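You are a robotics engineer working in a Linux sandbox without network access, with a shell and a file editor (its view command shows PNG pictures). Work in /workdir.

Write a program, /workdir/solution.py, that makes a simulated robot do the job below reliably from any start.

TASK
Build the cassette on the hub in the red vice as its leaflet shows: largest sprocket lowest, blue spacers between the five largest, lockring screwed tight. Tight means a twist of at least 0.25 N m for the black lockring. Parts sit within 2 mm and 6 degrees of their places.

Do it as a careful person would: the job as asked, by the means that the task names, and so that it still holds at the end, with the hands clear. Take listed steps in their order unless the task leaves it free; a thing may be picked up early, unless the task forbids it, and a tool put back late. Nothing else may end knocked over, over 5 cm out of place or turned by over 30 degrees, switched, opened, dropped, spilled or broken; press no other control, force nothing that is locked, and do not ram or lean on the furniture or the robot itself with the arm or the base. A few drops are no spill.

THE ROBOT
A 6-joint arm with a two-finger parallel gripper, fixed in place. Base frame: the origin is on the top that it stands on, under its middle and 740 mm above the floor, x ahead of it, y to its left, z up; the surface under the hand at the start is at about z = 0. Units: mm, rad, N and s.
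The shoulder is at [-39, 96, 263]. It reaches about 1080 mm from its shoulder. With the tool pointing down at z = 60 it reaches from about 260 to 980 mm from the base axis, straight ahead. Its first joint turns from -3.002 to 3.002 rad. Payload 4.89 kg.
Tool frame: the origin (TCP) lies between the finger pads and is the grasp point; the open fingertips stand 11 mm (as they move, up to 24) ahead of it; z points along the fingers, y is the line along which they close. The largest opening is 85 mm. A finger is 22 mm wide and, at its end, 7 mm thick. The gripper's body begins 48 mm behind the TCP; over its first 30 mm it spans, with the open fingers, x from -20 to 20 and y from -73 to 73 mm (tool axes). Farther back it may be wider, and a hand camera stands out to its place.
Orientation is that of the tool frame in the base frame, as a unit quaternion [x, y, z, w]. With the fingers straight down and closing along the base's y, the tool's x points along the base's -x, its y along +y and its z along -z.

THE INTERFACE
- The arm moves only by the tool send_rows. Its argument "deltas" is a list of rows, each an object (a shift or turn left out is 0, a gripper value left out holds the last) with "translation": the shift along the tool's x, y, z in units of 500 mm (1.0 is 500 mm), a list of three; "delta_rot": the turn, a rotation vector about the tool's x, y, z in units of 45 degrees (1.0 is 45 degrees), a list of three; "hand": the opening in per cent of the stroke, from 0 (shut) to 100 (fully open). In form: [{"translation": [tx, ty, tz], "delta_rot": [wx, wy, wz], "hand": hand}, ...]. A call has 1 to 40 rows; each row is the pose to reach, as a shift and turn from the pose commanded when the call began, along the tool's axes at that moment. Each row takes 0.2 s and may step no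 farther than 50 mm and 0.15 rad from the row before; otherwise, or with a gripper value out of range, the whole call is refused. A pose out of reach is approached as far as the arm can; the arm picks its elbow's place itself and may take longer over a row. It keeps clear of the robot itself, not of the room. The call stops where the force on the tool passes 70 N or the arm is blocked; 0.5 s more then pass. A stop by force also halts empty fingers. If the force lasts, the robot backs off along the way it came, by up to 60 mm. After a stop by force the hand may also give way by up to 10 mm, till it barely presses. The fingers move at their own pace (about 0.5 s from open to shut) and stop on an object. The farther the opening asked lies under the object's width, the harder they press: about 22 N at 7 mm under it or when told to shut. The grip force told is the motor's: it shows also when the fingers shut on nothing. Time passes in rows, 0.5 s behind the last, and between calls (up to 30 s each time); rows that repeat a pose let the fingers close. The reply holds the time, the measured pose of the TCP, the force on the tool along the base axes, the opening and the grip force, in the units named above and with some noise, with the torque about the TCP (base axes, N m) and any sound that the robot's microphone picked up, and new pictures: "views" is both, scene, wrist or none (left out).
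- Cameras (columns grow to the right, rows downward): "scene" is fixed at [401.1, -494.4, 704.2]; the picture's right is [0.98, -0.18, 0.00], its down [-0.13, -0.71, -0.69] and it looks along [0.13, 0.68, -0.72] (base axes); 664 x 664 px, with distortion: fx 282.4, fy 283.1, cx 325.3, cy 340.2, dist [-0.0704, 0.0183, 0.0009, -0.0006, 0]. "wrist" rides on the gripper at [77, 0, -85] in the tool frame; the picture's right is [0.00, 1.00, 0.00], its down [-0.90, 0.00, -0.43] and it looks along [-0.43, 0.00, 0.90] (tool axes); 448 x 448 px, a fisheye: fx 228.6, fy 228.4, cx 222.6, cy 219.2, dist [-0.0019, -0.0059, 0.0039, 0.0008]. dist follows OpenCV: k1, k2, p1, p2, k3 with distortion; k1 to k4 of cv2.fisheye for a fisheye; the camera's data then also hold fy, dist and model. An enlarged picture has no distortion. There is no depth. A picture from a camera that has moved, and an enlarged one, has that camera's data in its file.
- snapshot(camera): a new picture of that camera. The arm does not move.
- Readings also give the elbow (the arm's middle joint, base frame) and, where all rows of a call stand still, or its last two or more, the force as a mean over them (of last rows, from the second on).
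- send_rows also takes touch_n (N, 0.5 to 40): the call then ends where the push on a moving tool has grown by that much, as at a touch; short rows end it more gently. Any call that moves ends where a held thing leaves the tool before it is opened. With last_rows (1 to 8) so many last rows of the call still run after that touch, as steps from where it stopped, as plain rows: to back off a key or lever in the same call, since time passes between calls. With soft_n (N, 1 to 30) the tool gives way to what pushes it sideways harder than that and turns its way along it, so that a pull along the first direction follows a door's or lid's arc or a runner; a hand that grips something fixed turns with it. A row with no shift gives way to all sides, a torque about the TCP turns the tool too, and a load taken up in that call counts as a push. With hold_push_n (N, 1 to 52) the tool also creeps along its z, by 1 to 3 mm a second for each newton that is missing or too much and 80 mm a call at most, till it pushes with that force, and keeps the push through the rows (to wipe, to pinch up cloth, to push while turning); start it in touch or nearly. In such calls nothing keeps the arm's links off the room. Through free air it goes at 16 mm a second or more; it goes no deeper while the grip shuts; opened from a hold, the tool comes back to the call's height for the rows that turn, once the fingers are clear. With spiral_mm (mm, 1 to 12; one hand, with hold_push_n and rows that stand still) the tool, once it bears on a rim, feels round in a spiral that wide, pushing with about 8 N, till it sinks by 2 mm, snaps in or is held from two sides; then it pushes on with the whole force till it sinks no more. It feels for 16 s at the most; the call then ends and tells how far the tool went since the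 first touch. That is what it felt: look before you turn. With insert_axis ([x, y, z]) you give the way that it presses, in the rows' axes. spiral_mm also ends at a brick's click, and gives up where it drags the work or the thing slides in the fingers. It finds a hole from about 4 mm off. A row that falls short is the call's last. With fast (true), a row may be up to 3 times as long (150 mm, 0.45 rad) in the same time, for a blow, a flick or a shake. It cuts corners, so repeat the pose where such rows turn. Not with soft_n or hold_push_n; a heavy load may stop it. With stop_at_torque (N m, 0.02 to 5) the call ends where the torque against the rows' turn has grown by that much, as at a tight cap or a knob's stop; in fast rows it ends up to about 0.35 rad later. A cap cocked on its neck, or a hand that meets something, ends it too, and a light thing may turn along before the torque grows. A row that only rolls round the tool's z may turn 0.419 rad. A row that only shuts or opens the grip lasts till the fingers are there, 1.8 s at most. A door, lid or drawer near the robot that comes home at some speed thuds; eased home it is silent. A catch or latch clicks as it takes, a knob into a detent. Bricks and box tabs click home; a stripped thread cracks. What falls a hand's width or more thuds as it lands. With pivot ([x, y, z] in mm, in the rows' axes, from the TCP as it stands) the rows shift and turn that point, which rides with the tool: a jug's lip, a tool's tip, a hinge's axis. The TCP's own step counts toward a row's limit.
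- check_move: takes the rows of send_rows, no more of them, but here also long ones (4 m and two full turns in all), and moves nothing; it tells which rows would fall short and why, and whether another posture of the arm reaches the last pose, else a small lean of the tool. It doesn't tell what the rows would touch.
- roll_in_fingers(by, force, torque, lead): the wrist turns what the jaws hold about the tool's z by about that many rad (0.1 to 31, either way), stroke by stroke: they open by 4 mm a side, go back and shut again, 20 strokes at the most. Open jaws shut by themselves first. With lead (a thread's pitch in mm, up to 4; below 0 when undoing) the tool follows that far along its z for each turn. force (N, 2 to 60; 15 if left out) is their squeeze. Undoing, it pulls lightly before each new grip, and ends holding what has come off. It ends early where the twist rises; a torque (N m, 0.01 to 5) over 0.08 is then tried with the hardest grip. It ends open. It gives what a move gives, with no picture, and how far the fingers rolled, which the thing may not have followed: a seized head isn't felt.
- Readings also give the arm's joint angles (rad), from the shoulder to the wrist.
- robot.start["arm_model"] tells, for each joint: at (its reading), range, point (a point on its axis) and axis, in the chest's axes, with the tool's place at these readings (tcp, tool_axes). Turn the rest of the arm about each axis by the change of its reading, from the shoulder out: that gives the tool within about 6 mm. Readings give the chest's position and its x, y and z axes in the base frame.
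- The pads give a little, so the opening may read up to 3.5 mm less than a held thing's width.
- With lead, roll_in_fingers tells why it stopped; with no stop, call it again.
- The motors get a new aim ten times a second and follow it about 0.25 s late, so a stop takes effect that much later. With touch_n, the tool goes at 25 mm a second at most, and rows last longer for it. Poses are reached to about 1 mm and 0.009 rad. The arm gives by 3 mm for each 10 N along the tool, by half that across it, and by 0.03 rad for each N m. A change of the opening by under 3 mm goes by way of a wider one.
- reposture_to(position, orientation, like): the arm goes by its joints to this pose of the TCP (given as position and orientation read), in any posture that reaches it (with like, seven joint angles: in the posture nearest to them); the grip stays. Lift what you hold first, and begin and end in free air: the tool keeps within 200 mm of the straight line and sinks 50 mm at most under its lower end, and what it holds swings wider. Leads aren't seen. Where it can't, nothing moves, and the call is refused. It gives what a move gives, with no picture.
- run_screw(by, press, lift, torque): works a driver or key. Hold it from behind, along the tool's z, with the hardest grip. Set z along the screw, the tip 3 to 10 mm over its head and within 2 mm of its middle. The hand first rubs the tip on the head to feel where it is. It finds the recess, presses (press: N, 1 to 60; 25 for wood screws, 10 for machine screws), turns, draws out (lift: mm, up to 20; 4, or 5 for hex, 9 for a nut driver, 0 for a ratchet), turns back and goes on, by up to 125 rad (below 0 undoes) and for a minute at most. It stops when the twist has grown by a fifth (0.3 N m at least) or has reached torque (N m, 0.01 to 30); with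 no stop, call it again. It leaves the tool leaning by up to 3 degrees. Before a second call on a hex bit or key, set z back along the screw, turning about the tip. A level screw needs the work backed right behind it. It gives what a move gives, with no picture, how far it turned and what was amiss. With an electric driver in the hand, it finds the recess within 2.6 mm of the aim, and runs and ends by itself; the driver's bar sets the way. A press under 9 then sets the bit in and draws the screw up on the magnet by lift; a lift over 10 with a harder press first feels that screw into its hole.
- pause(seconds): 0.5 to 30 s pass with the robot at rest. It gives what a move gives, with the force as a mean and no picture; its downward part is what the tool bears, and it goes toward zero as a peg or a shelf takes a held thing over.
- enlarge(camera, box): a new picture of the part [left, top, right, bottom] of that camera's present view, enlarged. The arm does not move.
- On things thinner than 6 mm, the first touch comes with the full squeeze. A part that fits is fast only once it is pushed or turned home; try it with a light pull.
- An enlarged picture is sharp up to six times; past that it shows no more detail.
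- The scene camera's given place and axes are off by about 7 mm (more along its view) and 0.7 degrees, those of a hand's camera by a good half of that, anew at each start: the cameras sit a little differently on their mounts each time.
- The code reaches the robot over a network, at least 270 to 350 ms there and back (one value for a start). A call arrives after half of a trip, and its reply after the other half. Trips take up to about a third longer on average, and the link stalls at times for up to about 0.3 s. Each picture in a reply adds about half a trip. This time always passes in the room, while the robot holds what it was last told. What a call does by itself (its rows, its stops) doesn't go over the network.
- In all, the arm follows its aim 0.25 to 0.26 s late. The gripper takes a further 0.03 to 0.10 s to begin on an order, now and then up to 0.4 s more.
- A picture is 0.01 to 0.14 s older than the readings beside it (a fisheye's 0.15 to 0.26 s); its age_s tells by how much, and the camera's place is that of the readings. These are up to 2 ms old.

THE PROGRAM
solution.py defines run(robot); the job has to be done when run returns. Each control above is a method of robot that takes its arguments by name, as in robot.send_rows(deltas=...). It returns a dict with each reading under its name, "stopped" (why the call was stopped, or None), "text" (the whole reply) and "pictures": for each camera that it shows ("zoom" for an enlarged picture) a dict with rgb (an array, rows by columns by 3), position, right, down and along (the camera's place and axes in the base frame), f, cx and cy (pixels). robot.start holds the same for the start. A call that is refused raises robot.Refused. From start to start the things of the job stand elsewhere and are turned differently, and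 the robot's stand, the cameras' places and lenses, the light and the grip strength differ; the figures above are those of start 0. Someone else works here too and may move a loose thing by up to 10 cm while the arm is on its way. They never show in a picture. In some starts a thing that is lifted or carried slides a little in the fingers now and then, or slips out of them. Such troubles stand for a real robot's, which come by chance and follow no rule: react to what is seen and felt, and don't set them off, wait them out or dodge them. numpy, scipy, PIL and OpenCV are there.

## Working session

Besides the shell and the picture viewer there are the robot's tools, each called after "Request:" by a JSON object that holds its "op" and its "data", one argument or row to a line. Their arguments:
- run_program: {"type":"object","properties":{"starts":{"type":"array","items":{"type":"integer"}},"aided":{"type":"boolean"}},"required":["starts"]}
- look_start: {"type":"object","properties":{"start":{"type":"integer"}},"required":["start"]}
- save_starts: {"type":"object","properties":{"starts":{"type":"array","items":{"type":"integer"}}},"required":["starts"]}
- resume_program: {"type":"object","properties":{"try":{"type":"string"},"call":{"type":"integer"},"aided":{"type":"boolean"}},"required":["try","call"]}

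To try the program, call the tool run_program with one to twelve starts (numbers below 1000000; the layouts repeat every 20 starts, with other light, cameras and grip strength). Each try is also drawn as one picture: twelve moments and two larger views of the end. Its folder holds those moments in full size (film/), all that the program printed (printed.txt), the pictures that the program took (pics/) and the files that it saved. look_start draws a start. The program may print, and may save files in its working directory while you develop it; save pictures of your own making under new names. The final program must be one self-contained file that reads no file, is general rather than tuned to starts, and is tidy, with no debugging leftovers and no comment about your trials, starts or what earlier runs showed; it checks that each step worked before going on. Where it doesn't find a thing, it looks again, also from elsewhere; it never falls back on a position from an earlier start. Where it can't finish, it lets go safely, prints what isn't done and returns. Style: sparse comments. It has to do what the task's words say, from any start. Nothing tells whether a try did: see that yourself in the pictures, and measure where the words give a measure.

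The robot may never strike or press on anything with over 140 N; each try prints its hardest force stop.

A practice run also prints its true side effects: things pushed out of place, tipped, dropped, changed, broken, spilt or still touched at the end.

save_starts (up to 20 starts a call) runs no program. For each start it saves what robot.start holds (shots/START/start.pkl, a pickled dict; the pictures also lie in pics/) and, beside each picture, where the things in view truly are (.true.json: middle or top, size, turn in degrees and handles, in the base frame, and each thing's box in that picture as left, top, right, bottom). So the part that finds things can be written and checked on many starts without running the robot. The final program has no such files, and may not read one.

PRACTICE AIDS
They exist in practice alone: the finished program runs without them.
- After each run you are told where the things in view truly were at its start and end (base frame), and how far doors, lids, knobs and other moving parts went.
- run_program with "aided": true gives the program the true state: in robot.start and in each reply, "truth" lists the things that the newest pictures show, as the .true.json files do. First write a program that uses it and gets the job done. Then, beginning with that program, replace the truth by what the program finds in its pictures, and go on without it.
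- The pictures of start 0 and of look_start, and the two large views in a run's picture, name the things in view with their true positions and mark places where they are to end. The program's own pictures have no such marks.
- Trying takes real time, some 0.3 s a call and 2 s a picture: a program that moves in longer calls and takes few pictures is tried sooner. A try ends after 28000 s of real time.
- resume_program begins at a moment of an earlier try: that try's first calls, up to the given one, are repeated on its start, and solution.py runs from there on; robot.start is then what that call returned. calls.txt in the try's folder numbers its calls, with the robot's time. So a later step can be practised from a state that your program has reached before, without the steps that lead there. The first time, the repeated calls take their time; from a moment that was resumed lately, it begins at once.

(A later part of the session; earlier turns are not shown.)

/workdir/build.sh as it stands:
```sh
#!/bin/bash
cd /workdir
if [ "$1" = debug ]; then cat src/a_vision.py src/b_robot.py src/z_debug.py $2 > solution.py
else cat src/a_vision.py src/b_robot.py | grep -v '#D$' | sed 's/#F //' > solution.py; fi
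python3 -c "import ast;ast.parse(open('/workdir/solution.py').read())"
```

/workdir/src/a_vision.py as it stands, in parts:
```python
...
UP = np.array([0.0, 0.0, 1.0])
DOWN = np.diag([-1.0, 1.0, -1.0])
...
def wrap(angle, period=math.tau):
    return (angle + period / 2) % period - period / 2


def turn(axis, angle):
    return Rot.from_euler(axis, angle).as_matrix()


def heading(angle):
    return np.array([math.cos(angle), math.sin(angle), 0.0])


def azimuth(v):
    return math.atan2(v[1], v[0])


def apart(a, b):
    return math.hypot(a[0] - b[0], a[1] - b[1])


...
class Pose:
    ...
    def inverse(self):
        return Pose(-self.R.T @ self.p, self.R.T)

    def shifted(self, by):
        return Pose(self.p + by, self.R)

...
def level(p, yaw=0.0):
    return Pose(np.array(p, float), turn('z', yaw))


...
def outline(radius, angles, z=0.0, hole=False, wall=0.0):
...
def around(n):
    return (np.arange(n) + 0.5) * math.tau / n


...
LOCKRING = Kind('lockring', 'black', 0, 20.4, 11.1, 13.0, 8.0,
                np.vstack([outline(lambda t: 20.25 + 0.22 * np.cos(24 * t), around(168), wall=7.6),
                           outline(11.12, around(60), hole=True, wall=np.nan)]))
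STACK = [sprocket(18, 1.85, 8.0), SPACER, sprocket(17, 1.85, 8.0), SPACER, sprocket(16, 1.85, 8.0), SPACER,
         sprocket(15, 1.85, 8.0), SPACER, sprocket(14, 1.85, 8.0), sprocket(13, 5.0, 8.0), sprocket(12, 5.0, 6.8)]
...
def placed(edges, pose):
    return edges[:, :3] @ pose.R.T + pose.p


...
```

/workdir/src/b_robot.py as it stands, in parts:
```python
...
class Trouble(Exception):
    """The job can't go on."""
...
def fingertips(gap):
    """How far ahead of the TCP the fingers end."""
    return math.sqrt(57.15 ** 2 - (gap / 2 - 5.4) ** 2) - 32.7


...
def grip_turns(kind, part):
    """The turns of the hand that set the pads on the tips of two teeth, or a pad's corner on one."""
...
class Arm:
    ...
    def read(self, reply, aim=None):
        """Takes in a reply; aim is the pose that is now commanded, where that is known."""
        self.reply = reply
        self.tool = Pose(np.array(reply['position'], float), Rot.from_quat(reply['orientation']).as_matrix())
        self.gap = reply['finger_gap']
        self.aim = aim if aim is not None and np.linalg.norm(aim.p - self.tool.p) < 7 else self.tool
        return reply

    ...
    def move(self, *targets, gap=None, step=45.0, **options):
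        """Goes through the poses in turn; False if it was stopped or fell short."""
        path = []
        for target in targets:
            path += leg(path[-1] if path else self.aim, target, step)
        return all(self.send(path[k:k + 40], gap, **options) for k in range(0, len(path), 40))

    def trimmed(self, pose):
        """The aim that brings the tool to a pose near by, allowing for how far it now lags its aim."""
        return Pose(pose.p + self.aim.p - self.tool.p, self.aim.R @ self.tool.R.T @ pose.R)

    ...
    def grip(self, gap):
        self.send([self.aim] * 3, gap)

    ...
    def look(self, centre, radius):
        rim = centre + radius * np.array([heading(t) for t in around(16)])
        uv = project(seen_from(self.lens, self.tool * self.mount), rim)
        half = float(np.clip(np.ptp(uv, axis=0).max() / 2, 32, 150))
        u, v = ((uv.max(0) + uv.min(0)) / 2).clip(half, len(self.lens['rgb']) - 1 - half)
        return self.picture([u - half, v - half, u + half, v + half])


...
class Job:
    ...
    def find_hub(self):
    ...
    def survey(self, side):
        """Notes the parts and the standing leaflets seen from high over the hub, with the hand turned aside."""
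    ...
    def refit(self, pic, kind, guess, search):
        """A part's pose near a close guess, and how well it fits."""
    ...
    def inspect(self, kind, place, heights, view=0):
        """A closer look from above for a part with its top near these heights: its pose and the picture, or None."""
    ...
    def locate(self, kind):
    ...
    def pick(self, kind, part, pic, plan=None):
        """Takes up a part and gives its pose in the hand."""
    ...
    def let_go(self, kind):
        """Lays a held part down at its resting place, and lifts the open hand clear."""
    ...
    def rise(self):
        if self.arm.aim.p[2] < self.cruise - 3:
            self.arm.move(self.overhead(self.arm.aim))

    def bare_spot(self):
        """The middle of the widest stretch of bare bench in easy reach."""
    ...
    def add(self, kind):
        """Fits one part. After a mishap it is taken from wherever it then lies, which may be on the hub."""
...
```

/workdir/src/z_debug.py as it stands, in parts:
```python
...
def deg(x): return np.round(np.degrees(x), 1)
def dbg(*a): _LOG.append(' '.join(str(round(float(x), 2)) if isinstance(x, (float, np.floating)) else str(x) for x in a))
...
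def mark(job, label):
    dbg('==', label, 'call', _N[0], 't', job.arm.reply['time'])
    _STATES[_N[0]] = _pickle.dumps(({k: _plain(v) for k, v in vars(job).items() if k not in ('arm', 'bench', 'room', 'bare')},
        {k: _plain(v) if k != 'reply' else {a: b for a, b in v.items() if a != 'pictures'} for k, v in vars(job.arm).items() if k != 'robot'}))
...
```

```bash
cd /workdir; cat > dev/corner.py <<'E'
import sys,re,glob,os
import numpy as np
rows=[]
for d in [r for p in sys.argv[1:] for r in sorted(glob.glob(f'/workdir/runs/{p}_*'))]:
    L=open(d+'/log.txt').read().split('\n'); cur=None; plan=None; name=''
    for i,l in enumerate(L):
        if l.startswith('== '): name=l[3:5]
        if l.startswith(' plan'): plan=l.split()[2]
        if l.startswith(' again'):
            p=np.array(re.search(r'\[(.*?)\]',l).group(1).split(),float); t=float(l.split(']')[1].split()[1])
            cur=dict(run=os.path.basename(d),k=name,lean=plan or 'S',z=p[2],t=t,pic=re.findall(r'\[pic (\d+)\]',L[i-1])[-1]); plan=None
        if l.startswith(' down') and cur: cur['down']=l[6:].replace('  ',' ')
        if l.startswith(' gripped') and cur:
            w=l.split(); cur['gap']=round(float(w[1])-float(w[2]),1); cur['f']=w[3]; cur['held']=re.search(r'\[(.*?)\]',l).group(0).replace('  ',' '); cur['F']=re.findall(r'\[(.*?)\]',l)[1].split(', ')[-1]
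            out='ok'
            for m in L[i+1:i+6]:
                if 'left the tool' in m: out='left@'+re.search(r'row \d+',m).group(0)+' z'+re.search(r'\[(.*?)\]',m).group(1).split()[-1]; break
                if m.startswith('MISHAP') and 'upside' not in m and 'sabot' not in m: out=m[7:22]; break
                if m.startswith((' inspect',' in hand','seen')): break
            cur['out']=out
            if cur['z']<4.6 and cur['t']<4 and name not in('sp','lo'): rows.append(cur)
            cur=None
for r in sorted(rows,key=lambda r:(r['lean']=='S',r['k'])): print(r['run'][4:].replace('start',''),r['pic'],r['k'],r['lean'],'z',r['z'],r['down'],'gap',r['gap'],r['f'],r['held'],'Fz',r['F'],r['out'])
E
python3 dev/corner.py 038
```

```text
0 137 12 -0.3 z 2.69 [-0.93 -0.92 -2.85] False gap 0.4 13.1 [ 9.22 1.33 19.04] Fz 0.4 left@row 8 z206.1
0 144 12 -0.3 z 2.37 [-1.17 0.08 -3.01] False gap 0.1 13.4 [ 9.35 0.76 19.45] Fz -1.0 ok
0 153 12 -0.3 z 2.38 [-2.31 0.73 -2.65] False gap -0.1 12.9 [10.02 -0.67 19.22] Fz 1.9 left@row 8 z175.9
11 131 12 -0.3 z 2.47 [-0.57 -0.03 -2.87] False gap -0.0 17.6 [ 8.61 0.07 19.67] Fz 0.7 left@row 7 z202.8
0 106 13 -0.3 z 2.41 [-2.18 0.57 -4.07] False gap -5.7 1.8 [ 6.37 0.53 21.47] Fz 4.6 the fingers did
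0 108 13 -0.3 z 2.28 [-0.42 0.83 -4.44] False gap -7.4 15.6 [ 6.13 -0.86 21.88] Fz 2.4 the fingers did
0 110 13 -0.3 z 1.97 [-1.52 0.05 -4.41] False gap -4.7 2.5 [ 5.96 -1.21 21.73] Fz 3.2 the fingers did
0 112 13 -0.3 z 2.16 [-1.8  0.09 -3.82] False gap -0.8 12.5 [ 5.82 0.2 20.12] Fz 2.3 ok
0 116 13 -0.3 z 2.15 [-1.06 0.86 -4.69] False gap -0.8 12.4 [ 6.21 -0.56 20.01] Fz 0.5 ok
0 120 13 -0.3 z 2.23 [-1.93 0.3 -4.44] False gap -0.7 11.9 [ 6.16 0.09 19.63] Fz 2.7 left@row 7 z185.6
11 94 13 -0.3 z 2.32 [-1.03 -0.  -4.41] False gap -0.3 18.3 [11.63 0.7 17.96] Fz 0.9 ok
11 105 13 -0.3 z 2.19 [-1.08 0.32 -4.54] False gap -6.1 1.4 [ 5.75 -0.89 21.89] Fz 5.9 the fingers did
11 107 13 -0.3 z 2.24 [-0.87 0.18 -4.55] False gap -4.6 4.0 [ 5.85 -0.13 21.5 ] Fz 5.3 the fingers did
11 109 13 -0.3 z 2.27 [-2.45 -0.3 -4.02] False gap -0.3 16.8 [11.83 0.47 18.14] Fz 2.0 ok
11 113 13 -0.3 z 2.32 [-0.11 -0.67 -4.58] False gap -0.3 18.4 [11.51 0.62 18.11] Fz 2.4 ok
4 63 13 -0.3 z 2.63 [-1.79 -0.38 -3.95] False gap 0.5 14.7 [12.03 0.13 17.5 ] Fz 0.9 it slipped out
4 70 13 -0.3 z 2.62 [-1.71 -1.13 -4.09] False gap -5.3 2.1 [13.34 0.98 19.19] Fz 4.2 the fingers did
4 72 13 -0.3 z 2.58 [-1.84 0.15 -3.78] False gap -5.2 1.9 [ 6.44 0.57 21.16] Fz 5.1 the fingers did
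4 74 13 -0.3 z 2.45 [-2.56 0.08 -4.01] False gap -1.5 13.1 [ 6.71 -0.12 20.16] Fz 2.2 left@row 1 z25.1
4 81 13 -0.3 z 2.92 [-0.68 0.79 -3.79] False gap -4.6 4.4 [ 5.64 -0.02 20.85] Fz 5.5 the fingers did
4 90 13 -0.3 z 2.64 [-1.29 0.22 -3.89] False gap -4.5 3.9 [ 6.04 -0.81 21.01] Fz 4.1 the fingers did
4 92 13 -0.3 z 2.69 [-1.24 0.22 -3.96] False gap -6.5 3.2 [ 5.5 -0.57 21.55] Fz 5.1 the fingers did
4 94 13 -0.3 z 2.25 [-1.61 0.1 -4.41] False gap -6.8 1.3 [12.79 -0.31 19.86] Fz 6.1 the fingers did
4 96 13 -0.3 z 2.45 [-1.56 -0.08 -4.21] False gap -0.3 14.1 [11.9 -0.01 17.74] Fz -0.1 left@row 9 z95.7
5 104 13 -0.3 z 2.33 [-1.59 0.41 -3.92] False gap -0.6 11.7 [ 6.1 -0.02 19.76] Fz 0.1 left@row 19 z156.
5 120 13 -0.3 z 1.95 [-0.6 -0.26 -4.93] False gap -4.4 4.1 [13.11 0.46 19.44] Fz 4.3 the fingers did
5 122 13 -0.3 z 2.07 [-0.95 -0.32 -4.59] False gap -0.3 12.3 [12.37 -0.  17.81] Fz 1.1 ok
5 131 13 -0.3 z 2.14 [-1.34 0.15 -4.61] False gap -4.4 4.3 [12.65 -0.16 19.29] Fz 5.5 the fingers did
5 133 13 -0.3 z 2.23 [-1.3 -0.18 -4.64] False gap -5.3 3.0 [ 6.  -0.48 21.46] Fz 2.6 the fingers did
5 135 13 -0.3 z 2.16 [-1.31 -0.41 -4.39] False gap 0.0 12.0 [11.57 -0.2 18.34] Fz 0.8 ok
5 144 13 -0.3 z 2.4 [-0.43 -0.49 -4.31] False gap -0.5 12.8 [10.85 0.47 18.1 ] Fz 1.5 ok
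5 153 13 -0.3 z 2.18 [-1.23 -0.08 -4.5 ] False gap -0.3 11.8 [12.54 -0.45 17.88] Fz 0.3 ok
5 162 13 -0.3 z 2.12 [-0.93 -0.59 -4.33] False gap -0.4 12.1 [11.66 0.8 18.16] Fz 3.4 left@row 10 z28.4
11 73 14 -0.3 z 2.39 [-1.83 0.02 -3.93] False gap -6.1 0.6 [ 9.05 0.01 20.24] Fz 7.3 the fingers did
11 75 14 -0.3 z 2.26 [-1.  0.19 -4.52] False gap -0.4 16.5 [ 9.39 -0.82 18.17] Fz 2.3 ok
11 79 14 -0.3 z 2.29 [-2.32 -0.66 -3.87] False gap -0.4 16.7 [10.37 1.39 18.06] Fz 2.6 ok
17 92 14 -0.3 z 2.6 [-1.99 -0.21 -3.87] False gap -5.6 1.9 [10.08 0.15 19.27] Fz 4.7 the fingers did
17 94 14 -0.3 z 2.51 [-1.8  0.39 -3.8 ] False gap -6.0 0.5 [ 9.92 -0.64 19.82] Fz 5.7 the fingers did
17 96 14 -0.3 z 2.77 [-1.47 0.58 -3.84] False gap -0.4 15.6 [ 9.36 -0.32 17.45] Fz 0.6 ok
17 105 14 -0.3 z 2.45 [-1.28 0.02 -4.34] False gap 0.0 15.7 [ 8.94 0.29 17.92] Fz 1.5 ok
17 114 14 -0.3 z 2.42 [-1.32 -0.73 -4.05] False gap -5.6 2.4 [ 9.13 1.13 19.87] Fz 6.7 the fingers did
17 116 14 -0.3 z 2.56 [-0.94 0.58 -4.13] False gap -6.1 1.7 [ 8.79 0.33 20.04] Fz 5.8 the fingers did
17 118 14 -0.3 z 2.36 [-0.22 0.33 -4.34] False gap -0.8 15.4 [ 7.7 -0.32 18.6 ] Fz 1.8 it slipped out
17 125 14 -0.3 z 2.36 [-1.25 -0.39 -4.24] False gap -0.3 15.8 [ 8.46 0.59 18.16] Fz 1.1 ok
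17 129 14 -0.3 z 2.42 [-1.02 0.17 -4.04] False gap -5.9 1.4 [ 9.11 -0.58 20.2 ] Fz 6.9 the fingers did
11 48 15 -0.3 z 2.42 [-1.41 0.77 -3.63] False gap -0.2 17.7 [12.35 -0.89 16.13] Fz 2.3 ok
11 59 15 -0.3 z 2.5 [-1.96 0.33 -3.37] False gap -0.6 18.3 [ 6.41 -0.29 18.01] Fz 0.6 ok
17 73 15 -0.3 z 2.53 [-1.43 -0.61 -3.62] False gap -0.4 16.7 [11.91 0.5 15.96] Fz -0.8 ok
9 64 15 -0.3 z 2.13 [-1.42 1.02 -4.14] False gap -0.8 12.2 [12.15 -0.94 16.53] Fz 0.2 left@row 16 z75.4
9 75 15 -0.3 z 2.19 [-1.06 0.05 -3.77] False gap -1.4 11.7 [ 6.58 0.2 18.18] Fz 1.2 left@row 3 z28.8
9 82 15 -0.3 z 2.08 [-1.81 0.03 -3.97] False gap -1.8 11.1 [ 5.85 0.72 18.84] Fz 4.8 left@row 3 z25.7
9 89 15 -0.3 z 1.93 [-2.05 0.07 -4.16] False gap -1.3 12.1 [ 6.99 0.27 18.32] Fz 2.6 left@row 4 z25.3
9 96 15 -0.3 z 1.99 [-1.22 -0.45 -4.25] False gap -3.9 3.2 [ 5.32 0.59 20.15] Fz 4.7 the fingers did
9 98 15 -0.3 z 1.97 [-1.57 -0.67 -4.16] False gap -2.2 9.0 [ 6.37 0.69 19.1 ] Fz 3.5 left@row 3 z26.2
9 105 15 -0.3 z 2.05 [-0.56 -0.56 -4.49] False gap -4.4 6.6 [ 5.26 1.2 19.89] Fz 6.4 left@row 3 z25.
9 112 15 -0.3 z 2.18 [-1.03 -0.45 -3.89] False gap -5.7 0.0 [ 7.01 0.44 20.04] Fz 2.9 the fingers did
9 114 15 -0.3 z 2.26 [-1.73 -0.24 -3.91] False gap -0.6 12.7 [ 6.07 0.38 18.36] Fz 0.2 ok
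0 47 16 -0.3 z 2.28 [-1.92 -0.8 -3.43] False gap -4.4 4.4 [11.71 1.03 16.76] Fz 4.4 the fingers did
0 49 16 -0.3 z 2.63 [-2.43 0.5 -3.01] False gap -0.4 12.8 [ 9.8 -0.87 15.44] Fz 0.7 left@row 7 z200.8
0 57 16 -0.3 z 1.91 [-1.41 0.91 -4.3 ] False gap -0.5 12.4 [ 8.87 -0.76 16.5 ] Fz 1.3 ok
0 61 16 -0.3 z 2.32 [-1.28 -0.41 -3.9 ] False gap -4.6 3.7 [ 9.01 0.17 18.13] Fz 4.5 the fingers did
0 63 16 -0.3 z 2.33 [-1.63 0.75 -3.68] False gap -0.7 12.8 [ 8.82 0.09 16.1 ] Fz 0.4 ok
5 75 16 -0.3 z 1.96 [-0.74 0.16 -4.45] False gap -0.3 10.3 [ 8.27 -0.23 16.74] Fz 1.5 ok
9 50 16 -0.3 z 2.21 [-0.99 -0.96 -3.8 ] False gap -0.7 12.6 [ 8.89 1.14 16.19] Fz -0.6 ok
17 40 17 -0.3 z 2.48 [-1.67 0.24 -3.65] False gap -0.6 14.0 [11.85 -0.37 13.75] Fz 2.1 ok
17 44 17 -0.3 z 2.33 [-1.72 0.04 -3.58] False gap -0.8 13.8 [ 5.94 -0.85 16.23] Fz 1.9 ok
5 45 17 -0.3 z 2.11 [-0.68 -0.44 -4.13] False gap -0.6 9.6 [11.35 0.37 14.38] Fz 3.5 ok
5 56 17 -0.3 z 2.19 [-1.7 -0.83 -3.63] False gap -0.4 12.1 [11.66 0.48 14.19] Fz 2.8 ok
14 18 18 -0.3 z 1.83 [-1.05 -0.68 -3.83] False gap -1.1 14.6 [ 9.9  0.26 14.08] Fz 1.0 ok
14 29 18 -0.3 z 1.93 [-1.35 -0.76 -4.04] False gap -0.8 15.8 [ 8.7  0.57 14.34] Fz 4.9 ok
5 18 18 -0.3 z 2.46 [-0.24 0.39 -3.73] False gap -1.1 9.5 [ 8.55 -0.06 13.63] Fz 3.1 left@row 4 z108.9
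5 25 18 -0.3 z 2.17 [-1.59 -0.27 -3.51] False gap -1.4 9.4 [ 8.89 -0.52 14.14] Fz 2.2 ok
5 29 18 -0.3 z 2.16 [-0.28 0.31 -3.72] False gap -0.9 9.9 [ 8.44 0.6 13.97] Fz 0.8 ok
0 146 12 S z 2.58 [ 2.71 0.08 -2.68] False gap 0.2 13.0 [-9.59 -0.24 19.72] Fz 0.2 left@row 7 z61.4
0 155 12 S z 2.18 [ 3.62 -0.52 -1.9 ] False gap -0.0 16.7 [-9.06 1.01 20.03] Fz -0.1 ok
0 114 13 S z 2.36 [ 4.71 0.92 -1.83] False gap -6.2 0.3 [-9.83 -0.13 21.57] Fz 1.9 the fingers did
0 118 13 S z 2.58 [ 4.52 -0.01 -1.48] False gap -5.8 0.0 [-12.2  -0.5  16.97] Fz 1.5 the fingers did
11 103 13 S z 2.02 [ 5.05 0.45 -2.1 ] False gap -6.2 0.2 [-12.61 -0.44 16.61] Fz 6.1 the fingers did
11 111 13 S z 2.37 [ 4.93 -0.69 -1.61] False gap -5.7 0.3 [-12.56  0.32 16.14] Fz 3.6 the fingers did
11 115 13 S z 2.68 [ 3.88 -0.44 -2.4 ] False gap 0.2 21.1 [-10.83  1.63 15.88] Fz 0.4 ok
4 98 13 S z 2.56 [ 4.27 0.33 -2.39] False gap -1.3 12.3 [-7.37 -0.15 21.67] Fz -0.1 ok
5 113 13 S z 2.07 [ 4.37 1.08 -2.79] False gap -0.5 12.1 [-11.24  0.58 16.65] Fz 0.1 left@row 7 z60.6
5 124 13 S z 2.32 [ 4.47 -0.2 -2.91] False gap -1.1 10.7 [-7.95 0.93 21.75] Fz 2.5 left@row 24 z58.8
5 137 13 S z 2.21 [ 4.01 0.33 -2.93] False gap -0.8 11.2 [-8.23 -0.5 21.83] Fz 1.7 left@row 3 z24.8
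5 146 13 S z 2.01 [ 4.62 0.35 -3.28] False gap -1.1 10.7 [-8.21 -0.4 22.58] Fz 1.6 left@row 3 z24.5
5 155 13 S z 2.2 [ 4.85 0.37 -2.1 ] False gap -0.4 12.4 [-8.45 -0.37 21.25] Fz 0.9 left@row 25 z60.4
5 164 13 S z 2.0 [ 4.91 -0.51 -2.18] False gap -0.1 15.0 [-11.38 -0.42 15.54] Fz 1.0 left@row 14 z59.6
11 71 14 S z 2.56 [ 3.97 -0.81 -2.97] False gap 0.0 19.9 [-9.29 -0.11 17.68] Fz 2.0 ok
11 77 14 S z 2.59 [ 4.27 0.29 -2.41] False gap -0.1 21.3 [-9.28 -0.13 18.06] Fz -0.4 ok
17 85 14 S z 2.66 [ 4.08 0.37 -1.98] False gap 0.0 18.1 [-9.7 -0.16 17.8 ] Fz 0.9 ok
17 98 14 S z 2.67 [ 4.09 0.42 -2.16] False gap 0.3 17.4 [-8.68 -0.27 18.7 ] Fz 0.5 left@row 28 z58.5
17 107 14 S z 2.82 [ 3.37 0.26 -3.3 ] False gap 0.1 16.9 [-8.76 0.39 18.27] Fz -0.3 left@row 21 z59.2
17 127 14 S z 2.81 [ 3.68 -0.49 -2.99] False gap 0.2 17.7 [-8.4  0.51 18.48] Fz 0.8 ok
11 46 15 S z 2.44 [ 3.64 0.66 -3.15] False gap -1.2 14.4 [-7.71 -0.62 20.31] Fz -0.5 ok
11 57 15 S z 2.54 [ 3.74 0.07 -3.58] False gap -0.0 18.2 [-10.12  0.09 15.71] Fz 4.9 ok
17 66 15 S z 2.42 [ 4.46 0.71 -1.98] False gap -0.1 17.1 [-11.4  -0.97 13.51] Fz 0.8 left@row 8 z60.8
9 62 15 S z 1.99 [ 4.8  0.25 -2.04] False gap -0.0 12.9 [-11.85 -0.37 13.73] Fz 0.0 ok
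9 73 15 S z 1.83 [ 4.5  0.44 -2.88] False gap -4.2 3.7 [-12.54 -0.87 15.34] Fz 5.1 the fingers did
9 116 15 S z 1.93 [ 4.33 0.42 -3.17] False gap -0.3 12.9 [-7.92 -0.36 20.69] Fz -0.2 left@row 30 z60.9
0 45 16 S z 2.27 [ 4.5  2.97 -2.07] False gap -0.7 13.2 [-9.64 -2.03 15.58] Fz 0.8 ok
0 59 16 S z 2.4 [ 4.38 0.24 -2.02] False gap -0.2 12.5 [-9.58 -0.16 15.33] Fz 1.3 ok
5 68 16 S z 2.13 [ 4.42 1.14 -2.48] False gap -0.3 12.6 [-9.73 -1.38 15.99] Fz 2.5 left@row 22 z58.6
9 43 16 S z 2.06 [ 3.94 0.13 -3.27] False gap -0.5 12.8 [-9.61 1.06 16.41] Fz 1.2 left@row 3 z30.1
17 33 17 S z 2.54 [ 4.1  0.13 -1.97] False gap -1.2 13.6 [-7.86 -0.24 17.54] Fz -0.2 ok
17 42 17 S z 2.35 [ 4.52 0.46 -1.65] False gap -0.6 15.9 [-11.2  -0.27 12.1 ] Fz 1.0 ok
5 43 17 S z 2.45 [ 4.14 0.46 -2.08] False gap -1.5 9.5 [-7.84 0.73 18.03] Fz 1.1 ok
5 54 17 S z 2.18 [ 4.32 -0.23 -2.53] False gap -0.6 11.3 [-8.06 0.2 17.97] Fz -0.5 ok
14 16 18 S z 2.18 [ 4.02 0.26 -2.76] False gap -0.7 20.0 [-10.27 -0.64 12.67] Fz 0.3 ok
14 27 18 S z 2.1 [ 4.4  0.25 -2.04] False gap -1.0 19.5 [-9.9 -0.29 13.68] Fz 0.6 ok
5 16 18 S z 2.31 [ 3.94 0.69 -2.43] False gap -0.9 10.5 [-9.41 -0.47 13.71] Fz 1.8 ok
5 27 18 S z 2.56 [ 3.7 -0.16 -2.75] False gap -0.8 10.9 [-9.44 -0.11 13.05] Fz 1.9 ok
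```

```bash
cd /workdir && cat > tmp/x8.py <<'E'

# dev only: drill of grips on a flat plate
import itertools
def _try(self, kind, part, lean, press, squeeze, s0):
    arm = self.arm
    corner = abs(lean) > 0.01
    gaps = part.yaw + np.arange(kind.teeth) * math.tau / kind.teeth
    yaws = grip_turns(kind, part) if corner else np.add.outer(gaps, [math.pi / 2, -math.pi / 2]).ravel()
    yaw = min(yaws, key=lambda t: abs(wrap(t - azimuth(part.p))))
    def pose(part):
        R = turn('z', yaw) @ DOWN @ turn('y', lean)
        if not corner: return Pose(part.p - 8 * UP - R[:, 2] * fingertips(kind.width), R)
        tips = placed(outline(kind.radius, around(kind.teeth), -kind.bite), part)
        across = tips @ R[:, 1]
        c = np.array([-11 * np.sign(lean), 0, fingertips(kind.width)]) - R.T @ heading(yaw) * s0 * np.sign(lean)
        return Pose((tips[across.argmin()] + tips[across.argmax()]) / 2 - R @ c, R)
    opening = kind.width + 6
    arm.move(pose(part).shifted(25 * UP), gap=opening)
    seen, q = self.refit(arm.look(part.p, kind.radius + 8), kind, part, 6)
    g = pose(seen)
    arm.move(g.shifted(9 * UP), step=5, touch_n=4)
    growth = (fingertips(kind.width) - fingertips(opening)) * math.cos(lean)
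    arm.move(arm.trimmed(g.shifted(-growth * UP)), step=2, touch_n=4)
    arm.move(arm.aim.shifted((growth - press) * UP), step=2)
    arm.grip(kind.width - squeeze)
    info = [round(arm.gap - kind.width, 1), arm.reply['grip_force'], arm.reply['contact_force'][2]]
    rest = arm.aim.shifted(press * UP)
    def held(): return arm.gap > kind.width - squeeze + 1.2 and arm.reply['grip_force'] > 2.5
    if not held(): return 'miss', info, seen.p
    if not arm.move(arm.aim.shifted(14 * UP), step=4) or not held(): return 'lift', info, seen.p
    info.append(round(arm.gap - kind.width, 1))
    up = arm.aim.shifted(45 * UP)
    for k in range(2):
        d = 90 * heading(azimuth(part.p) + k * 1.57 + 3.14)
        if not arm.move(up, Pose(up.p + d, turn('z', 0.28) @ up.R), up) or not held(): return 'carry%d' % k, info, arm.tool.p * [1, 1, 0]
    arm.read(arm.robot.pause(seconds=8))
    if not held(): return 'wait', info, seen.p
    now = arm.tool * (rest.inverse() * seen)
    p, q = self.refit(arm.look(now.p, kind.radius + 8), kind, now, 6)
    info += ['tilt', float(deg(p.tilt)), round(q, 2)]
    home = self.spot + (rest.p - seen.p) + seen.p[2] * UP
    end = Pose(home, turn('z', self.rng.uniform(-.3, .3)) @ rest.R)
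    arm.move(end.shifted(12 * UP)); arm.move(end, step=3, touch_n=3)
    return 'OK', info, self.spot
def _build(self):
    self.find_hub()
    self.survey(0); self.survey(1.57)
    self.rng = rng = np.random.default_rng(int(self.hub.p[0] * 1e4))
    kind = [STACK[8], STACK[6], STACK[8], STACK[4]][rng.integers(4)]
    self.spot = spot = self.bare_spot()
    mark(self, kind.name)
    part, pic = self.locate(kind)
    held = self.pick(kind, part, pic)
    self.resting = level(spot, part.yaw) * held.inverse()
    self.let_go(kind)
    V = VARIANTS()
    place = spot
    for i in rng.permutation(len(V))[:TRIALS]:
        found = self.inspect(kind, place * [1, 1, 0], (2,))
        if not found:
            self.seen = []; self.survey(0); found = self.locate(kind)
        if found[0].tilted or found[0].p[2] > 6 or apart(found[0].p, spot) > 120:
            held = self.pick(kind, *found)
            self.resting = level(spot, found[0].yaw) * held.inverse()
            self.let_go(kind); place = spot
            continue
        out, info, place = _try(self, kind, found[0], *V[i])
        dbg('TRIAL', kind.teeth, *V[i], out, *info)
        self.arm.grip(kind.width + 10)
        self.rise()
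    self.built = STACK + [LOCKRING]
def _safe(self):
    try: _build(self)
    except Mishap as m: dbg('MISHAP', m)
    raise Trouble('end of the drill')
Job.build = _safe
def VARIANTS(): return list(itertools.product((0, -0.3, -0.6), (0, 1.5, 3), (3.5, 6), (0.7,)))
TRIALS = 18
E
cat > dev/trials.py <<'E'
import sys,glob,collections
T=[l.split()[1:] for p in sys.argv[1:] for f in sorted(glob.glob(f'/workdir/runs/{p}_*/log.txt')) for l in open(f) if l.startswith('TRIAL')]
D=collections.defaultdict(list)
for t in T: D[tuple(map(float,t[1:5]))].append(t)
for k in sorted(D):
    v=D[k]; ok=[t for t in v if t[5]=='OK']
    print(k,f'{len(ok)}/{len(v)}',' '.join(t[5] for t in v if t[5]!='OK'),'| F',' '.join(t[7].split('.')[0] for t in v),'| Fz',' '.join(t[8].split('.')[0] for t in v),'| tilt',' '.join(t[11].split('.')[0] for t in ok))
E
./build.sh debug tmp/x8.py
```

```text
(no output)
```

Request:
{"op": "run_program", "data": {
  "starts": [0,4,5,9,11,17]
}}

```text
start 0: the program ran to its end; ended at 430 s after 256 calls; force stops 0; side effects: none; picture: runs/039_start0/film.png
truly, at the start (base frame, mm): eighteen-tooth sprocket middle [396.0, 68.0, 15.0], turned -13.0 degrees; sprocket spacer middle [789.0, 268.0, 15.0], turned -3.0 degrees; seventeen-tooth sprocket middle [420.0, 170.0, 15.0], turned -13.0 degrees; sprocket spacer middle [866.0, 119.0, 15.0], turned -3.0 degrees; sixteen-tooth sprocket middle [444.0, 270.0, 15.0], turned -13.0 degrees; sprocket spacer middle [870.0, 194.0, 15.0], turned -3.0 degrees; fifteen-tooth sprocket middle [493.0, 45.0, 15.0], turned -13.0 degrees; sprocket spacer middle [874.0, 268.0, 15.0], turned -3.0 degrees; fourteen-tooth sprocket middle [517.0, 147.0, 15.0], turned -13.0 degrees; thirteen-tooth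 sprocket middle [541.0, 247.0, 16.0], turned -13.0 degrees; twelve-tooth sprocket middle [781.0, 133.0, 16.0], turned -3.0 degrees; black lockring middle [755.0, 385.0, 7.0], turned 18.0 degrees; leaflet middle [75.0, 542.0, 133.0], turned 0.0 degrees; ball ring middle [280.0, 348.0, 8.0], turned 0.0 degrees; leaflet middle [551.0, 533.0, 133.0], turned 1.0 degrees; large ball cage middle [185.0, 383.0, 3.0], turned 0.0 degrees
truly, at the end (base frame, mm): eighteen-tooth sprocket middle [396.0, 68.0, 15.0], turned -13.0 degrees; sprocket spacer middle [789.0, 268.0, 15.0], turned -3.0 degrees; seventeen-tooth sprocket middle [420.0, 170.0, 15.0], turned -13.0 degrees; sprocket spacer middle [866.0, 119.0, 15.0], turned -3.0 degrees; sixteen-tooth sprocket middle [444.0, 270.0, 15.0], turned -13.0 degrees; sprocket spacer middle [870.0, 194.0, 15.0], turned -3.0 degrees; fifteen-tooth sprocket middle [661.0, -4.0, 1.0], turned -11.0 degrees; sprocket spacer middle [874.0, 268.0, 15.0], turned -3.0 degrees; fourteen-tooth sprocket middle [517.0, 147.0, 15.0], turned -13.0 degrees; thirteen-tooth sprocket middle [541.0, 247.0, 16.0], turned -13.0 degrees; twelve-tooth sprocket middle [781.0, 133.0, 16.0], turned -3.0 degrees; black lockring middle [755.0, 385.0, 7.0], turned 18.0 degrees; sprocket rest middle [469.0, 159.0, 7.0], turned -13.0 degrees; spacer rest middle [827.0, 196.0, 7.0], turned -3.0 degrees; chain box middle [980.0, -52.0, 14.0], turned 93.0 degrees; puncture kit middle [990.0, 73.0, 11.0], turned 86.0 degrees
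Stopped: end of the drill. Not fitted:

start 4: the program ran to its end; ended at 534 s after 298 calls; force stops 0; side effects: none; picture: runs/039_start4/film.png
truly, at the start (base frame, mm): eighteen-tooth sprocket middle [318.0, 403.0, 15.0], turned 67.0 degrees; sprocket spacer middle [382.0, 718.0, 15.0], turned 23.0 degrees; seventeen-tooth sprocket middle [222.0, 445.0, 15.0], turned 67.0 degrees; sprocket spacer middle [516.0, 618.0, 15.0], turned 23.0 degrees; sixteen-tooth sprocket middle [127.0, 485.0, 15.0], turned 67.0 degrees; sprocket spacer middle [487.0, 687.0, 15.0], turned 23.0 degrees; fifteen-tooth sprocket middle [357.0, 495.0, 15.0], turned 67.0 degrees; sprocket spacer middle [458.0, 756.0, 15.0], turned 23.0 degrees; fourteen-tooth sprocket middle [261.0, 537.0, 15.0], turned 67.0 degrees; thirteen-tooth sprocket middle [166.0, 577.0, 16.0], turned 67.0 degrees; twelve-tooth sprocket middle [434.0, 594.0, 16.0], turned 23.0 degrees; black lockring middle [315.0, 822.0, 7.0], turned -50.0 degrees
truly, at the end (base frame, mm): eighteen-tooth sprocket middle [318.0, 403.0, 15.0], turned 67.0 degrees; sprocket spacer middle [382.0, 718.0, 15.0], turned 23.0 degrees; seventeen-tooth sprocket middle [222.0, 445.0, 15.0], turned 67.0 degrees; sprocket spacer middle [516.0, 618.0, 15.0], turned 23.0 degrees; sixteen-tooth sprocket middle [127.0, 485.0, 15.0], turned 67.0 degrees; sprocket spacer middle [487.0, 687.0, 15.0], turned 23.0 degrees; fifteen-tooth sprocket middle [357.0, 495.0, 15.0], turned 67.0 degrees; sprocket spacer middle [458.0, 756.0, 15.0], turned 23.0 degrees; fourteen-tooth sprocket middle [518.0, 472.0, 1.0], turned 39.0 degrees; thirteen-tooth sprocket middle [166.0, 577.0, 16.0], turned 67.0 degrees;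 twelve-tooth sprocket middle [434.0, 594.0, 16.0], turned 23.0 degrees; black lockring middle [315.0, 822.0, 7.0], turned -50.0 degrees; spacer rest middle [448.0, 670.0, 7.0], turned 23.0 degrees; chain box middle [729.0, 656.0, 14.0], turned 138.0 degrees; sprocket rest middle [241.0, 491.0, 7.0], turned 67.0 degrees; puncture kit middle [648.0, 752.0, 11.0], turned 131.0 degrees
Stopped: end of the drill. Not fitted:

start 5: the program ran to its end; ended at 482 s after 281 calls; force stops 0; side effects: none; picture: runs/039_start5/film.png
truly, at the start (base frame, mm): eighteen-tooth sprocket middle [338.0, 154.0, 15.0], turned -2.0 degrees; sprocket spacer middle [727.0, 274.0, 15.0], turned -35.0 degrees; seventeen-tooth sprocket middle [342.0, 259.0, 15.0], turned -2.0 degrees; sprocket spacer middle [714.0, 106.0, 15.0], turned -35.0 degrees; sixteen-tooth sprocket middle [345.0, 362.0, 15.0], turned -2.0 degrees; sprocket spacer middle [757.0, 168.0, 15.0], turned -35.0 degrees; fifteen-tooth sprocket middle [438.0, 151.0, 15.0], turned -2.0 degrees; sprocket spacer middle [800.0, 229.0, 15.0], turned -35.0 degrees; fourteen-tooth sprocket middle [441.0, 256.0, 15.0], turned -2.0 degrees; thirteen-tooth sprocket middle [445.0, 359.0, 16.0], turned -2.0 degrees; twelve-tooth sprocket middle [650.0, 163.0, 16.0], turned -35.0 degrees; black lockring middle [685.0, 399.0, 7.0], turned 33.0 degrees
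truly, at the end (base frame, mm): eighteen-tooth sprocket middle [338.0, 154.0, 15.0], turned -2.0 degrees; sprocket spacer middle [727.0, 274.0, 15.0], turned -35.0 degrees; seventeen-tooth sprocket middle [342.0, 259.0, 15.0], turned -2.0 degrees; sprocket spacer middle [714.0, 106.0, 15.0], turned -35.0 degrees; sixteen-tooth sprocket middle [484.0, 14.0, 1.0], turned -1.0 degrees; sprocket spacer middle [757.0, 168.0, 15.0], turned -35.0 degrees; fifteen-tooth sprocket middle [438.0, 151.0, 15.0], turned -2.0 degrees; sprocket spacer middle [800.0, 229.0, 15.0], turned -35.0 degrees; fourteen-tooth sprocket middle [441.0, 256.0, 15.0], turned -2.0 degrees; thirteen-tooth sprocket middle [445.0, 359.0, 16.0], turned -2.0 degrees; twelve-tooth sprocket middle [650.0, 163.0, 16.0], turned -35.0 degrees; black lockring middle [685.0, 399.0, 7.0], turned 33.0 degrees; sprocket rest middle [391.0, 258.0, 7.0], turned -2.0 degrees; spacer rest middle [722.0, 192.0, 7.0], turned -35.0 degrees; planet cage middle [180.0, 168.0, 14.0], turned 0.0 degrees; chain box middle [880.0, -52.0, 14.0], turned 93.0 degrees
Stopped: end of the drill. Not fitted:

start 9: the program ran to its end; ended at 391 s after 244 calls; force stops 0; side effects: none; picture: runs/039_start9/film.png
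truly, at the start (base frame, mm): eighteen-tooth sprocket middle [278.0, 225.0, 15.0], turned -23.0 degrees; sprocket spacer middle [670.0, 267.0, 15.0], turned 9.0 degrees; seventeen-tooth sprocket middle [319.0, 322.0, 15.0], turned -23.0 degrees; sprocket spacer middle [776.0, 137.0, 15.0], turned 9.0 degrees; sixteen-tooth sprocket middle [359.0, 417.0, 15.0], turned -23.0 degrees; sprocket spacer middle [764.0, 211.0, 15.0], turned 9.0 degrees; fifteen-tooth sprocket middle [370.0, 186.0, 15.0], turned -23.0 degrees; sprocket spacer middle [753.0, 285.0, 15.0], turned 9.0 degrees; fourteen-tooth sprocket middle [411.0, 283.0, 15.0], turned -23.0 degrees; thirteen-tooth sprocket middle [451.0, 377.0, 16.0], turned -23.0 degrees; twelve-tooth sprocket middle [690.0, 134.0, 16.0], turned 9.0 degrees; black lockring middle [688.0, 447.0, 7.0], turned 16.0 degrees
truly, at the end (base frame, mm): eighteen-tooth sprocket middle [278.0, 225.0, 15.0], turned -23.0 degrees; sprocket spacer middle [670.0, 267.0, 15.0], turned 9.0 degrees; seventeen-tooth sprocket middle [319.0, 322.0, 15.0], turned -23.0 degrees; sprocket spacer middle [776.0, 137.0, 15.0], turned 9.0 degrees; sixteen-tooth sprocket middle [359.0, 417.0, 15.0], turned -23.0 degrees; sprocket spacer middle [764.0, 211.0, 15.0], turned 9.0 degrees; fifteen-tooth sprocket middle [370.0, 186.0, 15.0], turned -23.0 degrees; sprocket spacer middle [753.0, 285.0, 15.0], turned 9.0 degrees; fourteen-tooth sprocket middle [510.0, 132.0, 1.0], turned -11.0 degrees; thirteen-tooth sprocket middle [451.0, 377.0, 16.0], turned -23.0 degrees; twelve-tooth sprocket middle [690.0, 134.0, 16.0], turned 9.0 degrees; black lockring middle [688.0, 447.0, 7.0], turned 16.0 degrees; spacer rest middle [722.0, 204.0, 7.0], turned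 9.0 degrees; sprocket rest middle [365.0, 302.0, 7.0], turned -23.0 degrees; planet cage middle [180.0, 218.0, 14.0], turned 0.0 degrees; gear ring middle [180.0, 308.0, 15.0], turned 0.0 degrees
Stopped: end of the drill. Not fitted:

start 11: the program ran to its end; ended at 240 s after 138 calls; force stops 0; side effects: none; picture: runs/039_start11/film.png
truly, at the start (base frame, mm): eighteen-tooth sprocket middle [349.0, 146.0, 15.0], turned 3.0 degrees; sprocket spacer middle [780.0, 269.0, 16.0], turned -35.0 degrees; seventeen-tooth sprocket middle [343.0, 251.0, 15.0], turned 3.0 degrees; sprocket spacer middle [768.0, 102.0, 16.0], turned -35.0 degrees; sixteen-tooth sprocket middle [337.0, 354.0, 15.0], turned 3.0 degrees; sprocket spacer middle [811.0, 163.0, 16.0], turned -35.0 degrees; fifteen-tooth sprocket middle [449.0, 152.0, 15.0], turned 3.0 degrees; sprocket spacer middle [853.0, 225.0, 16.0], turned -35.0 degrees; fourteen-tooth sprocket middle [443.0, 256.0, 15.0], turned 3.0 degrees; thirteen-tooth sprocket middle [437.0, 359.0, 16.0], turned 3.0 degrees; twelve-tooth sprocket middle [704.0, 158.0, 16.0], turned -35.0 degrees; black lockring middle [674.0, 383.0, 7.0], turned 162.0 degrees; leaflet middle [25.0, 542.0, 133.0], turned 0.0 degrees
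truly, at the end (base frame, mm): eighteen-tooth sprocket middle [349.0, 146.0, 15.0], turned 3.0 degrees; sprocket spacer middle [780.0, 269.0, 16.0], turned -35.0 degrees; seventeen-tooth sprocket middle [343.0, 251.0, 15.0], turned 3.0 degrees; sprocket spacer middle [768.0, 102.0, 16.0], turned -35.0 degrees; sixteen-tooth sprocket middle [337.0, 354.0, 15.0], turned 3.0 degrees; sprocket spacer middle [811.0, 163.0, 16.0], turned -35.0 degrees; fifteen-tooth sprocket middle [449.0, 152.0, 15.0], turned 3.0 degrees; sprocket spacer middle [853.0, 225.0, 16.0], turned -35.0 degrees; fourteen-tooth sprocket middle [467.0, -36.0, 1.0], turned 25.0 degrees; twelve-tooth sprocket middle [704.0, 158.0, 16.0], turned -35.0 degrees; black lockring middle [674.0, 383.0, 7.0], turned 162.0 degrees; sprocket rest middle [393.0, 254.0, 7.0], turned 3.0 degrees; planet cage middle [230.0, 168.0, 14.0], turned 0.0 degrees; gear ring middle [230.0, 258.0, 15.0], turned 0.0 degrees; spacer rest middle [775.0, 187.0, 7.0], turned -35.0 degrees; cage cover middle [135.0, 153.0, 3.0], turned 0.0 degrees
Stopped: end of the drill. Not fitted: 18-tooth sprocket, spacer, 17-tooth sprocket, spacer, 16-tooth sprocket, spacer, 15-tooth sprocket, spacer, 14-tooth sprocket, 13-tooth sprocket, 12-tooth sprocket, lockring

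start 17: the program ran to its end; ended at 408 s after 260 calls; force stops 0; side effects: none; picture: runs/039_start17/film.png
truly, at the start (base frame, mm): eighteen-tooth sprocket middle [393.0, 109.0, 15.0], turned 10.0 degrees; sprocket spacer middle [737.0, 225.0, 16.0], turned -19.0 degrees; seventeen-tooth sprocket middle [374.0, 213.0, 15.0], turned 10.0 degrees; sprocket spacer middle [770.0, 60.0, 16.0], turned -19.0 degrees; sixteen-tooth sprocket middle [356.0, 314.0, 15.0], turned 10.0 degrees; sprocket spacer middle [794.0, 131.0, 16.0], turned -19.0 degrees; fifteen-tooth sprocket middle [491.0, 127.0, 15.0], turned 10.0 degrees; sprocket spacer middle [819.0, 202.0, 16.0], turned -19.0 degrees; fourteen-tooth sprocket middle [473.0, 231.0, 15.0], turned 10.0 degrees; thirteen-tooth sprocket middle [454.0, 332.0, 16.0], turned 10.0 degrees; twelve-tooth sprocket middle [693.0, 98.0, 16.0], turned -19.0 degrees; black lockring middle [811.0, 368.0, 7.0], turned -30.0 degrees; ball ring middle [230.0, 348.0, 8.0], turned 0.0 degrees; gear ring middle [230.0, 258.0, 15.0], turned 0.0 degrees; leaflet middle [517.0, 543.0, 133.0], turned -1.0 degrees; large ball cage middle [135.0, 383.0, 3.0], turned 0.0 degrees
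truly, at the end (base frame, mm): eighteen-tooth sprocket middle [393.0, 109.0, 15.0], turned 10.0 degrees; sprocket spacer middle [737.0, 225.0, 16.0], turned -19.0 degrees; seventeen-tooth sprocket middle [374.0, 213.0, 15.0], turned 10.0 degrees; sprocket spacer middle [770.0, 60.0, 16.0], turned -19.0 degrees; sixteen-tooth sprocket middle [356.0, 314.0, 15.0], turned 10.0 degrees; sprocket spacer middle [794.0, 131.0, 16.0], turned -19.0 degrees; fifteen-tooth sprocket middle [464.0, -15.0, 1.0], turned 10.0 degrees; sprocket spacer middle [819.0, 202.0, 16.0], turned -19.0 degrees; fourteen-tooth sprocket middle [473.0, 231.0, 15.0], turned 10.0 degrees; thirteen-tooth sprocket middle [454.0, 332.0, 16.0], turned 10.0 degrees; twelve-tooth sprocket middle [693.0, 98.0, 16.0], turned -19.0 degrees; black lockring middle [811.0, 368.0, 7.0], turned -30.0 degrees; sprocket rest middle [423.0, 222.0, 7.0], turned 10.0 degrees; planet cage middle [230.0, 168.0, 14.0], turned 0.0 degrees; spacer rest middle [754.0, 145.0, 7.0], turned -19.0 degrees; gear ring middle [230.0, 258.0, 15.0], turned 0.0 degrees
Stopped: end of the drill. Not fitted:
```

```bash
cd /workdir && python3 dev/trials.py 039
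```

```text
(-0.6, 0.0, 3.5, 0.7) 2/5 carry0 carry0 miss | F 2 5 9 5 0 | Fz 2 2 0 1 0 | tilt 0 0
(-0.6, 0.0, 6.0, 0.7) 2/6 carry0 carry0 carry0 miss | F 7 18 10 14 12 0 | Fz 4 -0 3 0 3 -0 | tilt 0 0
(-0.6, 1.5, 3.5, 0.7) 2/5 lift carry1 miss | F 2 5 6 7 0 | Fz 4 5 4 4 1 | tilt 0 0
(-0.6, 1.5, 6.0, 0.7) 1/4 lift carry0 carry0 | F 10 17 11 12 | Fz 4 5 6 5 | tilt 0
(-0.6, 3.0, 3.5, 0.7) 2/6 carry0 lift miss miss | F 3 5 0 9 5 0 | Fz 8 6 0 7 8 0 | tilt 0 0
(-0.6, 3.0, 6.0, 0.7) 1/5 lift miss carry1 lift | F 9 0 15 11 12 | Fz 7 0 8 11 9 | tilt 0
(-0.3, 0.0, 3.5, 0.7) 2/5 lift lift lift | F 6 4 6 7 6 | Fz 0 3 0 -0 2 | tilt 0 1
(-0.3, 0.0, 6.0, 0.7) 1/5 lift miss lift lift | F 4 2 13 4 3 | Fz 6 7 1 5 5 | tilt 0
(-0.3, 1.5, 3.5, 0.7) 0/5 lift lift carry1 lift lift | F 3 3 7 6 7 | Fz 4 6 4 5 4 | tilt 
(-0.3, 1.5, 6.0, 0.7) 3/6 lift lift lift | F 10 18 17 14 11 4 | Fz 6 4 5 5 4 10 | tilt 0 0 0
(-0.3, 3.0, 3.5, 0.7) 0/5 lift lift lift lift lift | F 4 6 7 6 8 | Fz 10 10 6 11 10 | tilt 
(-0.3, 3.0, 6.0, 0.7) 1/5 miss lift lift lift | F 0 10 14 12 14 | Fz 4 12 7 10 8 | tilt 0
(0.0, 0.0, 3.5, 0.7) 0/5 lift miss miss lift miss | F 3 2 0 2 1 | Fz 4 4 5 5 5 | tilt 
(0.0, 0.0, 6.0, 0.7) 0/6 miss miss miss miss carry0 miss | F 4 0 2 0 11 2 | Fz 5 2 7 1 3 7 | tilt 
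(0.0, 1.5, 3.5, 0.7) 0/5 miss lift lift lift lift | F 3 4 3 4 2 | Fz 8 7 6 6 7 | tilt 
(0.0, 1.5, 6.0, 0.7) 0/5 miss miss miss lift miss | F 2 4 2 6 2 | Fz 9 13 7 9 6 | tilt 
(0.0, 3.0, 3.5, 0.7) 0/6 miss lift lift lift lift lift | F 3 5 3 6 3 3 | Fz 11 10 12 9 10 14 | tilt 
(0.0, 3.0, 6.0, 0.7) 0/6 lift lift lift lift lift miss | F 4 9 10 4 9 3 | Fz 16 10 12 11 14 13 | tilt 
```

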